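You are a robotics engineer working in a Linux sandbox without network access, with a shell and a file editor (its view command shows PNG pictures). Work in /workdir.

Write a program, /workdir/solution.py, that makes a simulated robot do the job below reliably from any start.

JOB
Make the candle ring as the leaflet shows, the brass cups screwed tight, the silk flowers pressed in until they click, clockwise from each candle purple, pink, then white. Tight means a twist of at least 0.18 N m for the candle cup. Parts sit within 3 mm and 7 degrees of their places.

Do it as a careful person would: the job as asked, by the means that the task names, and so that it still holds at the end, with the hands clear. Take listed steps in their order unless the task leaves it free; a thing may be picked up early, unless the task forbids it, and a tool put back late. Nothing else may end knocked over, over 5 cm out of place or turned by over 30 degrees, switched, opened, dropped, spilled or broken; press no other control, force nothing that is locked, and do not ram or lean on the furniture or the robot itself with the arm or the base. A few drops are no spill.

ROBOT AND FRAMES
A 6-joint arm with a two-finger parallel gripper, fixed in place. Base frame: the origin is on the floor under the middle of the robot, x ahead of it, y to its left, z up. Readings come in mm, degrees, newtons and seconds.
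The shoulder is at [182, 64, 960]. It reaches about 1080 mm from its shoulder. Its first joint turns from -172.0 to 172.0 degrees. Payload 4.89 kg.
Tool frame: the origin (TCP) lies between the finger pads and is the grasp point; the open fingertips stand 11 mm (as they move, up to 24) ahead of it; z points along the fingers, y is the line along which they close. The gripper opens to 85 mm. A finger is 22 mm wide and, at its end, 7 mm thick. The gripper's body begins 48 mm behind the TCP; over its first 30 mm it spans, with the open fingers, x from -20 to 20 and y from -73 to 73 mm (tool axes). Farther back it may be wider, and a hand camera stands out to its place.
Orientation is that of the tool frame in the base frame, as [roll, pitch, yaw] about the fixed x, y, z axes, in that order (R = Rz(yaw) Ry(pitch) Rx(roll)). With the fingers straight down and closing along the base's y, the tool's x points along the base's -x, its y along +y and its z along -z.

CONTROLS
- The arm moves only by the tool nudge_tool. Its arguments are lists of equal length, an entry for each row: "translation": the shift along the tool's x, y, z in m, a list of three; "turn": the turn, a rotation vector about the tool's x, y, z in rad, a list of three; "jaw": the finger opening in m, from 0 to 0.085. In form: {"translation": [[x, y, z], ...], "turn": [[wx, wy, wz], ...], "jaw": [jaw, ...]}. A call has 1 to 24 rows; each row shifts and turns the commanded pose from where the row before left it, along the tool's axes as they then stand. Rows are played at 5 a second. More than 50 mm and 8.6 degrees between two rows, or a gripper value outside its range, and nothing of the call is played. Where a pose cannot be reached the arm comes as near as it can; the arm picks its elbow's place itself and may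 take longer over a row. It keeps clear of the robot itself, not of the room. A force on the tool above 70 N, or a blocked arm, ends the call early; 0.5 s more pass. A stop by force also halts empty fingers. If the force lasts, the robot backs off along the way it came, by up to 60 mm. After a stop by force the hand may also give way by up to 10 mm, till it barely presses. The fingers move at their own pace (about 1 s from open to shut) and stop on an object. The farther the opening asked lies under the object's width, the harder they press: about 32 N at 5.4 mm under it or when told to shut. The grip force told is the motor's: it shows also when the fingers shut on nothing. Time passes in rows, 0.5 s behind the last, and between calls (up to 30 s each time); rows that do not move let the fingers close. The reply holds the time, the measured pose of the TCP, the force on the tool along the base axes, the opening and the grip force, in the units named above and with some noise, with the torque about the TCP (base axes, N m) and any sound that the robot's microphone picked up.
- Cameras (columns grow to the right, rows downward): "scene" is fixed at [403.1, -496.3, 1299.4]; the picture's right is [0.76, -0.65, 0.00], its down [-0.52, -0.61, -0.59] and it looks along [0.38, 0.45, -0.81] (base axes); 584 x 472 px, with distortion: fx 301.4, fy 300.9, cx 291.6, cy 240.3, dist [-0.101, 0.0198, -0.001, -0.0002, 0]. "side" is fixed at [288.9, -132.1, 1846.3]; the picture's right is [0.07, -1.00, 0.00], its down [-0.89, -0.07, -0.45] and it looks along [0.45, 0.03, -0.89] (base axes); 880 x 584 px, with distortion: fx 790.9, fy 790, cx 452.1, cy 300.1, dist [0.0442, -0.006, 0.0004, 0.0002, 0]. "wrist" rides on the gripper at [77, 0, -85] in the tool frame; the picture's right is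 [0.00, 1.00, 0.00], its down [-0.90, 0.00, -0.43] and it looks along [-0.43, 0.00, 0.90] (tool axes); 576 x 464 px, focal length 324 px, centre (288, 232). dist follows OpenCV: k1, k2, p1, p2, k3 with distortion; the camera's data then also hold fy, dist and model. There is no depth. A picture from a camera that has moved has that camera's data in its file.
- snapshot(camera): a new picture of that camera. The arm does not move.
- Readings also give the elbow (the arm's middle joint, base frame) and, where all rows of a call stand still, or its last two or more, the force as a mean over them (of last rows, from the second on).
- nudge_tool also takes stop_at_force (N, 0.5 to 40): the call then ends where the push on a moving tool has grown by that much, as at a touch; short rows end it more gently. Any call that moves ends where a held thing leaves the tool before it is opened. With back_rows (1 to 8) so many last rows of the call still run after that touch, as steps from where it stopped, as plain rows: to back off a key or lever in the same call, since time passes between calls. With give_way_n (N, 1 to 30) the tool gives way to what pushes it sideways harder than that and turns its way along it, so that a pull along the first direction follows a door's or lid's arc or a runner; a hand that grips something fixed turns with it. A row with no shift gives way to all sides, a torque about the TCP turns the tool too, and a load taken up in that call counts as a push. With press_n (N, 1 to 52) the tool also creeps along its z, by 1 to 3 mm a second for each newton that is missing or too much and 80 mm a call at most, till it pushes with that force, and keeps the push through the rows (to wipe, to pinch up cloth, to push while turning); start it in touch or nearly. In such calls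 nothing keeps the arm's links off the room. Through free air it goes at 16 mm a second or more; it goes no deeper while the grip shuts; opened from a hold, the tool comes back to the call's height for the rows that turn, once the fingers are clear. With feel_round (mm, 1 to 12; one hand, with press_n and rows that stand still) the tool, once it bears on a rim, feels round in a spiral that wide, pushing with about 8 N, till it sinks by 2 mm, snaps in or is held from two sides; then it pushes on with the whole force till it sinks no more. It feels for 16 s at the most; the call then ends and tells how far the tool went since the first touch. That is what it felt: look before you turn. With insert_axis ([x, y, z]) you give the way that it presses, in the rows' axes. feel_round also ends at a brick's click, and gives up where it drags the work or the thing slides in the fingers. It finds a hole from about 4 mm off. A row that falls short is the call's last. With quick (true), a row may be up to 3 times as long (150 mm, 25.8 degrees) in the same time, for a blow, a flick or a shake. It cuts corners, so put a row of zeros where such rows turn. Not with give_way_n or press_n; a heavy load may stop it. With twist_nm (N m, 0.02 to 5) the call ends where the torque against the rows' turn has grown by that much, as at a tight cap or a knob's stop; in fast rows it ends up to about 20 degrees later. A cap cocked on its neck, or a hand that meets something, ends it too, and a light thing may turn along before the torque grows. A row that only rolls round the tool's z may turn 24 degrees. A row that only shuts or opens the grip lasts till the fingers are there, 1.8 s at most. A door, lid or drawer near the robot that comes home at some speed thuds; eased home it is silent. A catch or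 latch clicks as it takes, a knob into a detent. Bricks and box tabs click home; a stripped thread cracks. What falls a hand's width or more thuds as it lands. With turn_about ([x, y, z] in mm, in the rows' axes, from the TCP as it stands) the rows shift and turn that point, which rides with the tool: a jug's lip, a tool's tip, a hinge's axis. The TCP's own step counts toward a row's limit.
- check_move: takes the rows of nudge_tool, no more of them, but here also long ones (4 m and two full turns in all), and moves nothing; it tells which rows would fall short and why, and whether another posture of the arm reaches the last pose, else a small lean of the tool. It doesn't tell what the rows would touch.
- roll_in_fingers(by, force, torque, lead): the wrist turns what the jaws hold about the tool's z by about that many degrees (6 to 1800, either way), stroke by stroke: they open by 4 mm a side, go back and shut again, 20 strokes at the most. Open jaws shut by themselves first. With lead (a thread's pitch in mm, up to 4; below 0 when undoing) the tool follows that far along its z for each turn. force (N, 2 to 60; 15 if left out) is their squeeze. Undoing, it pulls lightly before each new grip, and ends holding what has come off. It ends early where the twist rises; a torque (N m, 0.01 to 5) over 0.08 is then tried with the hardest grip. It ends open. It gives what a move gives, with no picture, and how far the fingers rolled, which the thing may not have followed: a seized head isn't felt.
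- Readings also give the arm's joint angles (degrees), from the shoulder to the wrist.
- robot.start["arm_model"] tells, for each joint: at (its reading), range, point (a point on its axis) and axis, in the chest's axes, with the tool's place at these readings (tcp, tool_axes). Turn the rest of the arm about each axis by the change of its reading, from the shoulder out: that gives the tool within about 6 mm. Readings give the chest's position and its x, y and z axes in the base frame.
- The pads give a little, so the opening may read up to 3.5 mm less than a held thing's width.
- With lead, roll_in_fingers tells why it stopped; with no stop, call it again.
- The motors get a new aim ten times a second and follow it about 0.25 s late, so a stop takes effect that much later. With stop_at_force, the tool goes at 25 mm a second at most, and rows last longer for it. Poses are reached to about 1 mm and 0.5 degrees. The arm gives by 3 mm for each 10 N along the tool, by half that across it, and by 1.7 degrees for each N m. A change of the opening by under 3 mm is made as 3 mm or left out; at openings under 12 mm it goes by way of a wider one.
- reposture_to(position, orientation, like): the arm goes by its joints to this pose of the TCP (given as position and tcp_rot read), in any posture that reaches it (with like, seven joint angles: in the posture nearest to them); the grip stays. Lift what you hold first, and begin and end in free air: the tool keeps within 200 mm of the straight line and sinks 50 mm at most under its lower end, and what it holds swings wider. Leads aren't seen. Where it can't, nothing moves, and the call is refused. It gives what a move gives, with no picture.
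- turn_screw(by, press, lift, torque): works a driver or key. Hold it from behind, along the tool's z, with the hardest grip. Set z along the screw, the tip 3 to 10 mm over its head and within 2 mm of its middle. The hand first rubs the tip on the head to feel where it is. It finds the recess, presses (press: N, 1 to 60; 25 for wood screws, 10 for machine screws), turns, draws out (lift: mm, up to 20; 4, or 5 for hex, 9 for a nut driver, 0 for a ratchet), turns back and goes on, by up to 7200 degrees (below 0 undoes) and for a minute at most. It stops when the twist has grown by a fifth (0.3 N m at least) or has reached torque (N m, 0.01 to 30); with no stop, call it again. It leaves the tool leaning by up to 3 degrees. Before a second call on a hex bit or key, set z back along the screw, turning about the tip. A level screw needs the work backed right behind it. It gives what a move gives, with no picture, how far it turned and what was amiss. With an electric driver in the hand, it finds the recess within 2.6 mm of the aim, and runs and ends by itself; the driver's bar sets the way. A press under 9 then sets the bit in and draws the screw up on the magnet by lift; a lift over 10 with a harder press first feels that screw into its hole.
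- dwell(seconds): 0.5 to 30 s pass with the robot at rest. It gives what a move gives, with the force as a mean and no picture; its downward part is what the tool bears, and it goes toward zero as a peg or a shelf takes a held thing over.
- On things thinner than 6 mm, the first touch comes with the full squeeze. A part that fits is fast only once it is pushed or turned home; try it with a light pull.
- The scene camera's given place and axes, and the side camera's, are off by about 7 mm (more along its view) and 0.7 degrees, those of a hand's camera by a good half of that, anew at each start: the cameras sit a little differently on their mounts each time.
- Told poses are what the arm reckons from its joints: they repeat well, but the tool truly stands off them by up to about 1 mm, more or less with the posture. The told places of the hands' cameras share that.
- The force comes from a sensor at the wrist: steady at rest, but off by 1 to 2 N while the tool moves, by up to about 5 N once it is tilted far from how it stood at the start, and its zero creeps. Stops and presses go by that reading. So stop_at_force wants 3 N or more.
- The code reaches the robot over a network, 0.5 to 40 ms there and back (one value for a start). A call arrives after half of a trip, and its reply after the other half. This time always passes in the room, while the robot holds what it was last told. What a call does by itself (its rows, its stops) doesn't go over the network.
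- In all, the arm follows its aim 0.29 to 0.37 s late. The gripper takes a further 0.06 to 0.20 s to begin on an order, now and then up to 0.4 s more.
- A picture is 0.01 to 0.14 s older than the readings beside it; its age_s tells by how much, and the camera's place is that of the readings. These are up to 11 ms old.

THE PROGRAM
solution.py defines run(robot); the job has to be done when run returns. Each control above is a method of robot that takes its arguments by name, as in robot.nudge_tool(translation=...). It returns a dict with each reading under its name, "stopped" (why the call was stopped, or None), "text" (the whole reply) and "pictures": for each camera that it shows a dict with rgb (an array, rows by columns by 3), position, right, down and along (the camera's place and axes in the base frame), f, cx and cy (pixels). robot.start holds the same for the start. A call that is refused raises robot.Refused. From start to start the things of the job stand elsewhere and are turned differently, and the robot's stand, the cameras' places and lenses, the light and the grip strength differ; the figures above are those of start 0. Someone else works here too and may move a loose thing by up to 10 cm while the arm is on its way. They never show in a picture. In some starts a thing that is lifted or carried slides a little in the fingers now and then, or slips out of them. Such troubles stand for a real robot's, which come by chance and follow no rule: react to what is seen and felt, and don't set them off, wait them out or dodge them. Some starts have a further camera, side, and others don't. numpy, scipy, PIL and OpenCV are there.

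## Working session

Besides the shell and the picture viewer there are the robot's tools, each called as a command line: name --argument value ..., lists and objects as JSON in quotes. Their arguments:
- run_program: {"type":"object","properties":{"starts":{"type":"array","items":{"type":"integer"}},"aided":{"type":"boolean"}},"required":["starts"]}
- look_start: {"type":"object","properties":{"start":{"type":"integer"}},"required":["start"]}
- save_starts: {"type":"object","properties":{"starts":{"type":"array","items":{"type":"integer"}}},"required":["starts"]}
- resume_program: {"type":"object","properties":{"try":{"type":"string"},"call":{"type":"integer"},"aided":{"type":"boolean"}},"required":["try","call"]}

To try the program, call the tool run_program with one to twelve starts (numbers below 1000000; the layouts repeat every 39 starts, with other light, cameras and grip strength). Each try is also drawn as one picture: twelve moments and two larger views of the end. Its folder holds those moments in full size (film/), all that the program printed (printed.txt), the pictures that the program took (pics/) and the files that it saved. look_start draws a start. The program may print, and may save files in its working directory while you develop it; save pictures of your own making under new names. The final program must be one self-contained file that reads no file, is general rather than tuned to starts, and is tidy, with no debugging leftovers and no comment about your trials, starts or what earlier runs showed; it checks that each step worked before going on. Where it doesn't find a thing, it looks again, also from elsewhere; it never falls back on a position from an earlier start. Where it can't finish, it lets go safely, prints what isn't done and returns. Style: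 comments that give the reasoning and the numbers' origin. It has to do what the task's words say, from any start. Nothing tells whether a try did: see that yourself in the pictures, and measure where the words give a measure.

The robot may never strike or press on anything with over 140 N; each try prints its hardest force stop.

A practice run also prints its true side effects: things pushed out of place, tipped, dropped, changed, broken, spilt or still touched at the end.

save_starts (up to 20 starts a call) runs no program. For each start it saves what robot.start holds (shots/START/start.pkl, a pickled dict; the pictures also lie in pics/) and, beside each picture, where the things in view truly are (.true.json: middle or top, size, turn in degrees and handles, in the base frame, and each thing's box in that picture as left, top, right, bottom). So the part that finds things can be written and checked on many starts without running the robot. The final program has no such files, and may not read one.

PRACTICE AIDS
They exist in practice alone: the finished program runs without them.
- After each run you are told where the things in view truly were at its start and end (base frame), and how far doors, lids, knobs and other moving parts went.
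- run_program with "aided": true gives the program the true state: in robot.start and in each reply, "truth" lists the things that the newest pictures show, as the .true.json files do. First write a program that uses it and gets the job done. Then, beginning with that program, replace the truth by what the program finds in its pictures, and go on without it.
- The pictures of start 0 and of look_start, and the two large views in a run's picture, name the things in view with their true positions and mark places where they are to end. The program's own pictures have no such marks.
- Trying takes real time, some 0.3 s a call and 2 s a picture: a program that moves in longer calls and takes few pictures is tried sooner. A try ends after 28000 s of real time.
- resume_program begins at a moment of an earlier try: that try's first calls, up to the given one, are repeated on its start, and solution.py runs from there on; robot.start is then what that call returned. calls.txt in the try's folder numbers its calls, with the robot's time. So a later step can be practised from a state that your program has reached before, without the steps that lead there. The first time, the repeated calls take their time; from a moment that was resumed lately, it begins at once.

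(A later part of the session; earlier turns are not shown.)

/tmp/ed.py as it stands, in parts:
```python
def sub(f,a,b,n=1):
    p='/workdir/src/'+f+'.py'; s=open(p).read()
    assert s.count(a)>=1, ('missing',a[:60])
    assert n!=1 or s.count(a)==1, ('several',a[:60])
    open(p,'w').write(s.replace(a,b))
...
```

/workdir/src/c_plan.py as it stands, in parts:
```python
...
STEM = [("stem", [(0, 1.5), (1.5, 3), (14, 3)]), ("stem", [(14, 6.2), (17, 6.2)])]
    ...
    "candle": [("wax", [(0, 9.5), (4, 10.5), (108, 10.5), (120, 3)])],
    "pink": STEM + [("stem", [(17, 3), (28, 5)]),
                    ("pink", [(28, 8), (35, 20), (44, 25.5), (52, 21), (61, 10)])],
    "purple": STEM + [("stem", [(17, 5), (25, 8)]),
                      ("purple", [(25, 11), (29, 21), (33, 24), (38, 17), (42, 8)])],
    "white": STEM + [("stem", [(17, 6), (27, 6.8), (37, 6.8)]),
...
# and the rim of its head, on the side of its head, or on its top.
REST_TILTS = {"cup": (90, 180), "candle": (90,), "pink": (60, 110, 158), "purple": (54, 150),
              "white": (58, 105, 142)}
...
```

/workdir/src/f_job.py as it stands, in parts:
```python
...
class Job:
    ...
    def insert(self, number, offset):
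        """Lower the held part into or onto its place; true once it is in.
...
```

```bash
cd /workdir && cat tools/ed.py tools/env.py /tmp/t.py src/dev2.py src/dev3.py; cat tools/sum.sh tools/f.sh; ls runs | tail -30
```

```text
def sub(f,a,b,n=1):
    p='/workdir/src/'+f+'.py'; s=open(p).read()
    assert s.count(a)>=1, ('missing',a[:60])
    assert n!=1 or s.count(a)==1, ('several',a[:60])
    open(p,'w').write(s.replace(a,b))
def between(f,a,b,new):
    p='/workdir/src/'+f+'.py'; s=open(p).read()
    i=s.index(a); j=s.index(b,i) if b else len(s)
    open(p,'w').write(s[:i]+new+s[j:])
import sys,os; sys.path.insert(0,'/workdir/tools')
from data import *
exec(compile(''.join(open(f'/workdir/src/{n}.py').read() for n in ('a_core','b_arm','c_plan','d_see','e_find')),'all','exec'))
def camera_of(d):
    v=d['views'][0]; c=Camera(v['cam'],v['p'],v['axes']); c.place=d['place']; return c
def views_of(d,c,*tags): return [View(c,v['rgb'],v['p'],v['axes'],v['width']) for v in d['views'] if v['tag'] in tags or not tags]
def view_pkl(f,c=None):
    p=pickle.load(open(f,'rb')); c=c or Camera(p,p['tcp'],p['R']); return View(c,p['rgb'],p['tcp'],p['R'],p['width'])
COL=dict(green=(0,200,0),brass=(255,220,0),wood=(130,80,30),wax=(0,200,255),pink=(255,90,150),purple=(130,0,220),white=(255,255,255))
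def classes(v):
    im=sum(v.maps[k][...,None]*np.array(c) for k,c in COL.items()); im[v.clear==0]=v.rgb[v.clear==0]*1.5+[40,0,0]
    return im

NAME=dict(collar='collar',cup='cup',candle='dinner',pink='rose',purple='chrys')
def setup(d):
    c=camera_of(d); T=[t for t in d['truth'] if 'ring' in t['name']][0]; r=Ring(np.array(T['centre'],float)-[0,0,21])
    v=views_of(d,c,'ring')[0]; g=np.mean([v.sample(v.rgb.astype(np.float32),level_grid(r.centre,25,2)).mean((0,1)) for v in views_of(d,c,'ring')],0); c.grey=g/g[1]
    calibrate(c,r,views_of(d,c,'ring')); return c,r

def dump(run,n):
    """View of a dev2 dump; .d = the dict, .ring, .bench, .held"""
    d=pickle.load(open(f'/workdir/runs/{run}/v{n:03d}.pkl','rb'))
    c=Camera.__new__(Camera); c.focal=np.array([324.5,324.5]); c.centre=np.array([288.,232.]); 
    if 'focal' in d: c.focal,c.centre=d['focal'],d['centre']
    c.place,c.frame,c.grey=d['place'],d['frame'],d['grey']
    v=View(c,cv2.imdecode(d['png'],1),d['p'],d['axes'],d['width']); v.d=d; v.n=n
    v.held=None if d['held'] is None else Part(*d['held'])
    v.ring=v.bench=None
    if d['ring'] is not None:
        v.ring=Ring(d['ring'][0]); v.ring.yaw=d['ring'][1]; v.ring.fitted=d['ring'][2]
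    if d['bench'] is not None:
        b=v.bench=Bench(v.ring); b.parts=[Part(*p) for p in d['bench'][0]]; b.holders,b.leaflet,b.extent=d['bench'][1:4]
    return v
def crop(v,part,size=300,im=None,draw=True,half=None):
    """zoomed crop round a part with its outline"""
    im=(v.rgb if im is None else im).clip(0,255).astype(np.uint8)
    c=v.project(part.at(part.length/2)); r=half or max(part.length,60)*0.75*v.camera.focal[0]/max((part.middle-v.eye)@(v.axes@v.camera.frame)[:,2],20)
    s=size/2/r; M=np.array([[s,0,size/2-s*c[0]],[0,s,size/2-s*c[1]]])
    out=cv2.warpAffine(im,M,(size,size),flags=cv2.INTER_CUBIC)
    if draw:
        circle=heading(np.arange(0,360,10)); F=np.array([*square_to(part.axis),part.axis])
        for m,piece in PIECES[part.kind]:
            pts=np.vstack([r_*circle+h*UP for h,r_ in piece])@F+part.foot
            px=v.project(pts)@M[:,:2].T+M[:,2]
            cv2.polylines(out,[cv2.convexHull((px*8).round().astype(np.int32))],True,(0,255,255),1,cv2.LINE_AA,3)
    cv2.putText(out,str(getattr(v,'n','')),(3,14),0,0.5,(255,0,0),1)
    return out

def ccrop(v,part,size=300,half=55,im=None):
    """crop with a collar's dish and hub drawn"""
    im=(v.rgb*1.3 if im is None else im).clip(0,255).astype(np.uint8)
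    c=v.project(part.middle); r=half*v.camera.focal[0]/max((part.middle-v.eye)@(v.axes@v.camera.frame)[:,2],20)
    s=size/2/r; M=np.array([[s,0,size/2-s*c[0]],[0,s,size/2-s*c[1]]])
    out=cv2.warpAffine(im,M,(size,size),flags=cv2.INTER_CUBIC)
    circle=heading(np.arange(0,360,10)); F=np.array([*square_to(part.axis),part.axis])
    for h,r_,col in ((12,11,(255,0,0)),(0,11,(0,100,255)),(6.7,37,(0,255,255))):
        px=v.project((r_*circle+h*UP)@F+part.foot)@M[:,:2].T+M[:,2]
        cv2.polylines(out,[(px*8).round().astype(np.int32)],True,col,1,cv2.LINE_AA,3)
    cv2.putText(out,str(getattr(v,'n','')),(3,14),0,0.5,(255,0,0),1)
    return out
def show(ims,w=4):
    ims=list(ims)
    while len(ims)%w: ims.append(0*ims[0])
    cv2.imwrite('/workdir/v/a.png',np.vstack([np.hstack(ims[i:i+w]) for i in range(0,len(ims),w)])[...,::-1])
np.set_printoptions(precision=2,suppress=True,linewidth=200)
exec(open('/workdir/tools/env.py').read())
import glob,re,os,time
from multiprocessing import Pool
jobs=[]
for d in sorted(glob.glob('/workdir/runs/024_*')+glob.glob('/workdir/runs/023_*')):
    seen=[]
    for l in open(d+'/log.txt'):
        m=re.search(r' fit \((pink|purple|white) \[([^\]]*)\] \(V(\d+) V(\d+)\)\) -> \(\[([^\]]*)\] <\w+ \[([^\]]*)\] t([\d.]+) y(-?\d+)',l)
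        if m and float(m.group(7))>0:
            foot=np.array(m.group(6).split(),float)
            if any(norm(foot-s)<15 for s in seen): continue
            seen.append(foot); jobs.append((os.path.basename(d),m.group(1),np.array(m.group(2).split(),float),int(m.group(3)),np.array(m.group(5).split(),float),foot,float(m.group(7)),float(m.group(8))))
def f(j):
    run,kind,spot,n,m0,foot,t,y=j; vs=[dump(run,n),dump(run,n+1)]; t0=time.time()
    m,p=vs[0].bench.fit(kind,spot,vs); old=Part(kind,foot,tilted(t,y))
    S=Silhouette(kind,vs); fr=S.loosen(S.swivel(p))[1]
    return run,n,kind,m0,m,old,p,time.time()-t0,fr,S.match(fr),vs[0].bench.level
with Pool(os.cpu_count()) as P: R=P.map(f,jobs)
pickle.dump([(r[0],r[1],r[2],r[6].foot,r[6].axis,r[8].foot,r[8].axis,r[4],r[9]) for r in R],open('/tmp/fits.pkl','wb'))
print(len(R),'mean time',np.mean([r[7] for r in R]),os.cpu_count())
for run,n,kind,m0,m,old,p,t,fr,mf,lv in R:
    if angle_between(old.axis,p.axis)>10 or m.min()<0.5 or angle_between(fr.axis,p.axis)>10: print(run[9:],n,kind,m0,'t%.0f'%old.tilt,'->',m,'t%.0f d%.0f'%(p.tilt,angle_between(old.axis,p.axis)),'| free',mf,'t%.0f d%.0f low %.1f'%(fr.tilt,angle_between(fr.axis,p.axis),fr.lowest()-lv))
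for k in FLOWERS:
    x=np.array([(r[8].tilt,r[8].lowest()-r[10],angle_between(r[8].axis,r[6].axis),norm(r[8].middle-r[6].middle),r[9].mean()-r[4].mean()) for r in R if r[2]==k]); print(k,np.sort(x[:,0]).round().astype(int)); print('  low/dang/dmid/gain pct',np.percentile(x[:,1:],[10,50,90],axis=0).T.round(2).tolist())


# ======================================================== development only
import pickle, builtins, time as _t, traceback
_log=open('log.txt','w'); _J=[]
def print(*a,**k):
    if a and isinstance(a[0],str) and a[0].startswith(('Looking','Stopped','Not fitted','The candle')): builtins.print(*a)
    builtins.print(('%6.1f'%_J[0].arm.reply['clock']) if _J else '',*a,file=_log,**k); _log.flush()
np.set_printoptions(precision=1,suppress=True,linewidth=200)
def _f(x):
    if isinstance(x,Part): return '<%s %s t%.1f y%.0f>'%(x.kind,x.foot,x.tilt,bearing(x.axis))
    if isinstance(x,Grasp): return '<G sl%.0f w%.0f>'%(np.degrees(np.arctan2(-x.part.axis[0],-x.part.axis[2])),x.width)
    if isinstance(x,Stance): return '<S %.1f %s z%s>'%(x.room,x.p,x.axes[:,2])
    if isinstance(x,View): return 'V%s'%getattr(x,'n','')
    if isinstance(x,(tuple,list,set)): return '('+' '.join(_f(y) for y in list(x)[:6])+')'
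    if isinstance(x,np.ndarray): return np.array2string(x,precision=2) if x.size<7 else '[..]'
    if isinstance(x,(float,np.floating)): return '%.2f'%x
    return str(x) if isinstance(x,(str,int,bool,np.bool_,type(None))) else ''
def _trace(cls,name,extra=None,when=None):
    old=getattr(cls,name)
    def new(self,*a,**k):
        t=_t.process_time()
        try: r=old(self,*a,**k)
        except Trouble as e:
            print(' !',name,_f(a),e); raise
        if when is None or when(self,*a,**k): print(name,_f(a),'->',_f(r),extra(self) if extra else '','[%.1fs]'%(_t.process_time()-t) if _t.process_time()-t>1.5 else '')
        return r
    setattr(cls,name,new)
_STD={'clock','position','tcp_rot','ft_force','moment','width','grip_force','joint angles','elbow',"joints allow a turn about the tool's z of",'chest position','chest axes','truth','pictures','mean force'}
def _arm(a): return '%s F%s M%s w%.1f %s'%(a.p,a.reply['ft_force'],a.reply['moment'],a.width,[l[:260].split('; the commanded')[0] for l in a.reply['text'].split('\n') if l.split(':')[0] not in _STD])
_look=Job.look; _n=[0]
def _look2(self):
    v=_look(self); _n[0]+=1; v.n=_n[0]; c=self.camera
    pickle.dump(dict(png=cv2.imencode('.png',v.rgb)[1],p=v.p,axes=v.axes,width=v.opening,place=c.place,frame=c.frame,grey=c.grey,
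        held=None if self.held is None else (self.held.kind,self.held.foot,self.held.axis),plumb=self.plumb,by=[f.name for f in traceback.extract_stack()[-6:-1]],todo=self.todo[:1],
        ring=None if self.ring is None else (self.ring.centre.copy(),self.ring.yaw,{k:list(x) for k,x in self.ring.fitted.items()}),
        bench=None if self.bench is None else ([(p.kind,p.foot,p.axis) for p in self.bench.parts],self.bench.holders,self.bench.leaflet,self.bench.extent)),open('v%03d.pkl'%v.n,'wb'))
    return v
Job.look=_look2
_init=Job.__init__
def _init2(self,robot): _init(self,robot); _J.append(self)
Job.__init__=_init2
for n in ('fit_part','put_down','feel_length','insert','screw_tight','recover','hover'): _trace(Job,n)
_trace(Job,'pick',lambda j:'w%.1f held %s'%(j.arm.width,_f(j.held)))
_trace(Job,'gauge',lambda j:'V%d held %s ax %s'%(_n[0],j.held.foot,j.held.axis*57.3))
_trace(Job,'set_up',lambda j:'ring %s %.2f mount %s'%(j.ring.centre,j.ring.yaw,j.camera.place))
_fit=Bench.fit
def _fit2(self,*a,**k):
    m,p=_fit(self,*a,**k); p.m=m.mean(); return m,p
Bench.fit=_fit2
_trace(Bench,'survey',lambda b:'V%d '%_n[0]+' '.join('%.2f%s'%(p.m,_f(p)) for p in sorted(b.parts,key=lambda p:p.kind))+' holders %s leaflet %s'%([(h[0][:2].round().tolist(),(2*h[2]).round().tolist()) for h in b.holders],b.leaflet is not None),when=lambda b,*a:b is _J[0].bench)
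_trace(Job,'gauge_collar',lambda j:'V%d held %s'%(_n[0],j.held.foot)); _trace(Rosette,'rise'); _trace(Job,'inspect',lambda j:'V%d'%_n[0])
_trace(Job,'in_place',lambda j:'V%d'%_n[0])
_trace(Bench,'fit',when=lambda b,*a,**k:'halvings' not in k); _trace(Bench,'recentre')
_trace(Ring,'track',lambda r:'%s %.2f'%(r.centre[:2],r.yaw)); _trace(Ring,'follow'); _trace(Planner,'regrasp')
_trace(Arm,'touch',_arm,when=lambda a,*x:a.reply['stopped'] or a.load is not None); _trace(Arm,'feel_for_hole',_arm); _trace(Arm,'unload',_arm)
_take=Arm.take
def _take2(self,reply):
    r=_take(self,reply)
    if _J and ('rolled' in reply['text'] or 'heard' in reply['text'] or (reply['stopped'] and 'as much as was asked' not in reply['stopped'])): print('   reply',_arm(self))
    return r
Arm.take=_take2
_play2=Arm.play
def _play2b(self,points,frames,**o):
    q0=self.q.copy(); r=_play2(self,points,frames,**o)
    if not r['stopped'] and not o and norm(self.p-points[-1])>10:
        print('SHORT from q',q0,'to q',self.q,'wanted',self.kinematics.joints(np.array(points[-1]),np.array(frames[-1])),points[-1],'rows',len(points),_arm(self),r['text'][-600:].replace('\n',' | '))
        if globals().get('SHORTSTOP'): raise SystemExit
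    return r
Arm.play=_play2b

# ---- practice harness: lets go of the carried part at random, to exercise the recovery
_D=dict(left=None,count={},rng=None,travel=False)
def _truth(job,kind):
    name=dict(collar='collar',cup='cup',candle='dinner',pink='rose',purple='chrys',white='carn')[kind]
    return [t.get('centre') for t in (job.arm.reply.get('truth') or []) if name in t['name']]
_pick=Job.pick
def _pick3(self,part,grasp):
    _D['left']=None
    _pick(self,part,grasp)
    if _D['rng'] is None: _D['rng']=np.random.default_rng(int(abs(self.ring.centre[0]*1000))+SEED)
    key=self.todo[0]
    if part.kind in DROP and _D['count'].get(key,0)<MOST and _D['rng'].random()<CHANCE:
        _D['left']=int(_D['rng'].integers(2,ROWS)); _D['count'][key]=_D['count'].get(key,0)+1
Job.pick=_pick3
_travel=Arm.travel
def _travel3(self,*a,**k):
    _D['travel']=True
    try: return _travel(self,*a,**k)
    finally: _D['travel']=False
Arm.travel=_travel3
_play=Arm.play
def _play3(self,points,frames,**o):
    if self.load is None or not _D['travel'] or _D['left'] is None: return _play(self,points,frames,**o)
    k=_D['left']
    if k>len(points) and len(points)>=20:
        _D['left']-=len(points); return _play(self,points,frames,**o)
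    if k>len(points) and _D['rng'].random()<0.5:
        _D['left']-=len(points); return _play(self,points,frames,**o)
    k=min(k,len(points)); _D['left']=None
    p,axes,shifts,turns=self.p,self.axes,[],[]
    for point,frame in list(zip(points,frames))[:k+2][:24]:
        shifts.append((axes.T@(point-p)/1000).tolist()); turns.append(Rotation.from_matrix(axes.T@frame).as_rotvec().tolist()); p,axes=point,frame
    wide=min(85,self.width+16)/1000
    self.take(self.robot.nudge_tool(translation=shifts,turn=turns,jaw=[0 if i<k-1 else wide for i in range(len(shifts))]))
    self.jaw=wide*1000; _play(self,[self.p]*4,[self.axes]*4)
    print('DROPPED',_J[0].held.kind,'at',self.p); self.jaw=0.0
    r=_play(self,[self.p]*2,[self.axes]*2); r['stopped']='forced drop'; return r
Arm.play=_play3
_fp=Job.fit_part
def _fp3(self,kind,number):
    if kind==STOP: raise SystemExit
    if kind in globals().get('SKIP',()): _D.setdefault('skipped',[]).append(kind); return
    if FLIP and kind=='collar' and not _D.get(('flipped',number)):
        _D['flipped',number]=True
        bench,pl=self.bench,self.planner
        part=self.inspect(min([p for p in bench.parts if p.kind=='collar'],key=lambda p:norm(p.foot)))
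        others=bench.obstacles(part); best=(-99,)
        for g in [hub_grasp(s) for s in both_ways((45,54))]:
            take=pl.stance(g.part,part,g.opening,others).room
            for spot in bench.stations(others,part.middle):
                for yaw in range(0,360,30):
                    rest=part.resting(spot,tilted(108,yaw)); st=pl.stance(g.part,rest,g.opening,others)
                    m=min(take,st.room,20)-20*abs(st.axes[2,1])
                    if m>best[0]: best=(m,g,rest)
        print('FLIP',_f(best))
        if best[0]>1:
            self.pick(part,best[1]); _D['left']=None; new=self.inspect(self.put_down(best[2])); rest=[p for p in bench.parts if p.kind=='collar' and p is not new]
            _fetch=Job.fetch
            def only(self,kind,number):
                Job.fetch=_fetch; old=planner_direct=self.planner.direct
                def d(part,t,o):
                    if part in rest: return (-np.inf,None)
                    if part is new: return (20,None)
                    return old(part,t,o)
                self.planner.direct=d
                try: return _fetch(self,kind,number)
                finally: del self.planner.direct
            Job.fetch=only
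    return _fp(self,kind,number)
Job.fit_part=_fp3
_missing=Job.missing
Job.missing=lambda self:{k:n+_D.get('skipped',[]).count(k) for k,n in _missing(self).items()}
_run=run
def run(robot):
    try: _run(robot)
    except SystemExit: _J[0].arm.shift(60*UP); print('The candle test is over')
#!/bin/bash
# sum.sh RUNPREFIX : anomalies per start
for d in /workdir/runs/$1_start*; do echo "== $(basename $d)"; grep -E "Looking|Stopped|Not fitted|press_home|insert.*False|feel_length|rolled.*stopped|thud|crack|screw_tight.*False" $d/log.txt | grep -v -E "unload|  ! " | sed -E 's/ -> None//; s/reply.*w[0-9.]+ //; s/, .strokes.*/]/; s/fingers rolled/r/; s/Looking again: //; s/; the commanded pose is now the measured one//; s/a move was cut short: stopped in row [0-9]+: //' | cut -c1-110 | tr -s ' ' | tr '\n' ';'; echo; done
#!/bin/bash
# f.sh RUN T0 T1 : the main events
grep -E "DROPPED|inspect|regrasp|Looking|pick|put_down|insert|recentre| fit \(|gauge|feel_length" runs/$1/log.txt | awk -v a=$2 -v b=$3 '$1+0>=a && $1+0<=b' | sed -E 's/inspect \(<[^>]*>\)/inspect/; s/regrasp \(.*\]\) \)/regrasp/; s/pick \(<[^>]*>/pick/; s/put_down \(<[^>]*>\)/put/; s/recentre \(<[^>]*>/rec/; s/-> None//; s/ held.*//; s/fit \(([a-z]+) \[[^]]*\]/fit/' | grep -v -E "inspect ->|! (fit_part|pick|put|inspect)" | tr -s ' '| cut -c1-${4:-150} 
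020_start46
021_start43
022_start43
022_start48
022_start56
023_start39
023_start49
023_start52
023_start70
023_start71
023_start72
023_start73
023_start74
023_start75
023_start76
023_start77
023_start80
024_start1014
024_start1015
024_start1016
024_start1017
024_start1018
024_start1019
024_start1020
024_start1024
024_start1045
024_start1046
024_start1047
024_start1048
025_start1019
```

```bash
cd /workdir && cp -r src src_025 && python /tmp/t.py > /tmp/before.txt; cat /tmp/before.txt; python - <<'E'
import sys; sys.path.insert(0,'tools')
from ed import *
sub('c_plan','''    "pink": STEM + [("stem", [(17, 3), (28, 5)]),
                    ("pink", [(28, 8), (35, 20), (44, 25.5), (52, 21), (61, 10)])],
    "purple": STEM + [("stem", [(17, 5), (25, 8)]),
                      ("purple", [(25, 11), (29, 21), (33, 24), (38, 17), (42, 8)])],''','''    "pink": STEM + [("stem", [(17, 3), (26, 3.5)]),
                    ("pink", [(28, 11), (36, 20), (44, 26), (52, 21), (61, 10)])],
    "purple": STEM + [("stem", [(17, 6), (25, 8.5)]),
                      ("purple", [(25, 7), (29, 21), (33, 24), (38, 18), (40, 10)])],''')
sub('c_plan','"pink": (60, 110, 158), "purple": (54, 150)','"pink": (62, 130, 165), "purple": (54, 172)')
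E
python /tmp/t.py
```

```text
104 mean time 0.9832357695469489 2
49 215 pink [0.33 0.22] t44 -> [0.6  0.67] t158 d118 | free [0.6  0.68] t158 d1 low -0.0
52 102 white [0.5  0.68] t144 -> [0.48 0.68] t144 d1 | free [0.53 0.71] t145 d1 low -2.2
70 123 white [0.76 0.66] t111 -> [0.77 0.75] t100 d13 | free [0.79 0.78] t100 d3 low -0.8
73 114 white [0.43 0.49] t145 -> [0.41 0.52] t143 d2 | free [0.44 0.55] t146 d3 low -2.0
73 127 white [0.41 0.6 ] t101 -> [0.4  0.61] t100 d2 | free [0.44 0.65] t105 d5 low -2.9
73 133 white [0.56 0.49] t145 -> [0.59 0.5 ] t143 d2 | free [0.63 0.53] t143 d0 low -2.2
1014 23 pink [0.55 0.49] t47 -> [0.59 0.66] t11 d40 | free [0.56 0.58] t168 d175 low -2.6
1015 47 pink [0.3  0.49] t60 -> [0.64 0.74] t60 d120 | free [0.64 0.74] t60 d0 low -1.0
1018 28 pink [ 0.84 -0.92] t50 -> [ 0.85 -1.  ] t15 d35 | free [ 0.84 -0.92] t43 d28 low -8.5
1045 56 white [0.6  0.57] t121 -> [0.62 0.64] t106 d16 | free [0.62 0.66] t106 d1 low 0.9
1045 112 white [0.5  0.69] t142 -> [0.5  0.69] t142 d0 | free [0.57 0.71] t146 d4 low -2.6
1045 123 white [0.41 0.69] t146 -> [0.4  0.68] t144 d2 | free [0.4  0.68] t144 d0 low -2.5
1045 139 white [0.42 0.62] t142 -> [0.42 0.61] t142 d0 | free [0.43 0.65] t142 d1 low -1.0
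pink [ 43  60  62  62  62  63  63  63  63  64  64  65  65  66  71 128 130 131 157 158 158 158 168 169 171]
  low/dang/dmid/gain pct [[-4.34, -1.79, -0.0], [0.0, 2.0, 7.14], [0.0, 1.89, 4.36], [-0.0, 0.02, 0.05]]
purple [ 53  54  56  56  60  61 150 155 158 158 172 172 173 173 173 173 173 173 174 175]
  low/dang/dmid/gain pct [[-3.01, -2.23, 4.1], [0.0, 1.17, 4.53], [0.0, 0.39, 2.23], [0.0, 0.0, 0.06]]
white [ 58  63  63  64  64  64  64  64  64  65  68  84  84  89  89  98 100 101 101 101 102 103 103 104 104 105 105 106 106 106 109 116 135 138 142 142 143 143 143 143 143 143 144 144 144 144 144 145 145
 145 145 145 146 146 146 146 146 147 148]
  low/dang/dmid/gain pct [[-2.95, -1.59, -0.49], [0.0, 1.52, 3.99], [0.0, 1.4, 2.69], [0.0, 0.02, 0.05]]
104 mean time 0.9799654758893527 2
49 82 pink [0.48 0.56] t58 -> [0.7  0.69] t70 d12 | free [0.7  0.69] t70 d0 low -6.1
49 215 pink [0.33 0.22] t44 -> [0.65 0.76] t158 d119 | free [0.65 0.76] t158 d0 low 0.0
52 102 white [0.5  0.68] t144 -> [0.48 0.68] t144 d1 | free [0.53 0.71] t145 d1 low -2.2
70 123 white [0.76 0.66] t111 -> [0.77 0.75] t100 d13 | free [0.79 0.78] t100 d3 low -0.8
73 114 white [0.43 0.49] t145 -> [0.41 0.52] t143 d2 | free [0.44 0.55] t146 d3 low -2.0
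73 127 white [0.41 0.6 ] t101 -> [0.4  0.61] t100 d2 | free [0.44 0.65] t105 d5 low -2.9
73 133 white [0.56 0.49] t145 -> [0.59 0.5 ] t143 d2 | free [0.63 0.53] t143 d0 low -2.2
1014 23 pink [0.55 0.49] t47 -> [0.62 0.65] t168 d136 | free [0.63 0.66] t170 d2 low -1.8
1015 47 pink [0.3  0.49] t60 -> [0.65 0.73] t62 d122 | free [0.69 0.76] t64 d2 low -2.3
1018 28 pink [ 0.84 -0.92] t50 -> [ 0.87 -0.9 ] t57 d7 | free [ 0.82 -0.93] t40 d20 low -12.3
1045 56 white [0.6  0.57] t121 -> [0.62 0.64] t106 d16 | free [0.62 0.66] t106 d1 low 0.9
1045 112 white [0.5  0.69] t142 -> [0.5  0.69] t142 d0 | free [0.57 0.71] t146 d4 low -2.6
1045 123 white [0.41 0.69] t146 -> [0.4  0.68] t144 d2 | free [0.4  0.68] t144 d0 low -2.5
1045 139 white [0.42 0.62] t142 -> [0.42 0.61] t142 d0 | free [0.43 0.65] t142 d1 low -1.0
pink [ 40  62  62  64  64  64  64  66  66  66  67  68  68  70  71 128 129 130 157 158 158 159 169 169 170]
  low/dang/dmid/gain pct [[-5.68, -2.3, 0.0], [0.0, 1.99, 4.63], [0.0, 1.34, 3.09], [0.0, 0.02, 0.05]]
purple [ 53  53  55  56  60  61 150 155 157 160 171 172 172 172 173 173 173 174 175 175]
  low/dang/dmid/gain pct [[-1.22, -0.4, 3.24], [0.0, 1.88, 4.14], [0.0, 0.67, 1.49], [0.0, 0.01, 0.01]]
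white [ 58  63  63  64  64  64  64  64  64  65  68  84  84  89  89  98 100 101 101 101 102 103 103 104 104 105 105 106 106 106 109 116 135 138 142 142 143 143 143 143 143 143 144 144 144 144 144 145 145
 145 145 145 146 146 146 146 146 147 148]
  low/dang/dmid/gain pct [[-2.95, -1.59, -0.49], [0.0, 1.52, 3.99], [0.0, 1.4, 2.69], [0.0, 0.02, 0.05]]
```

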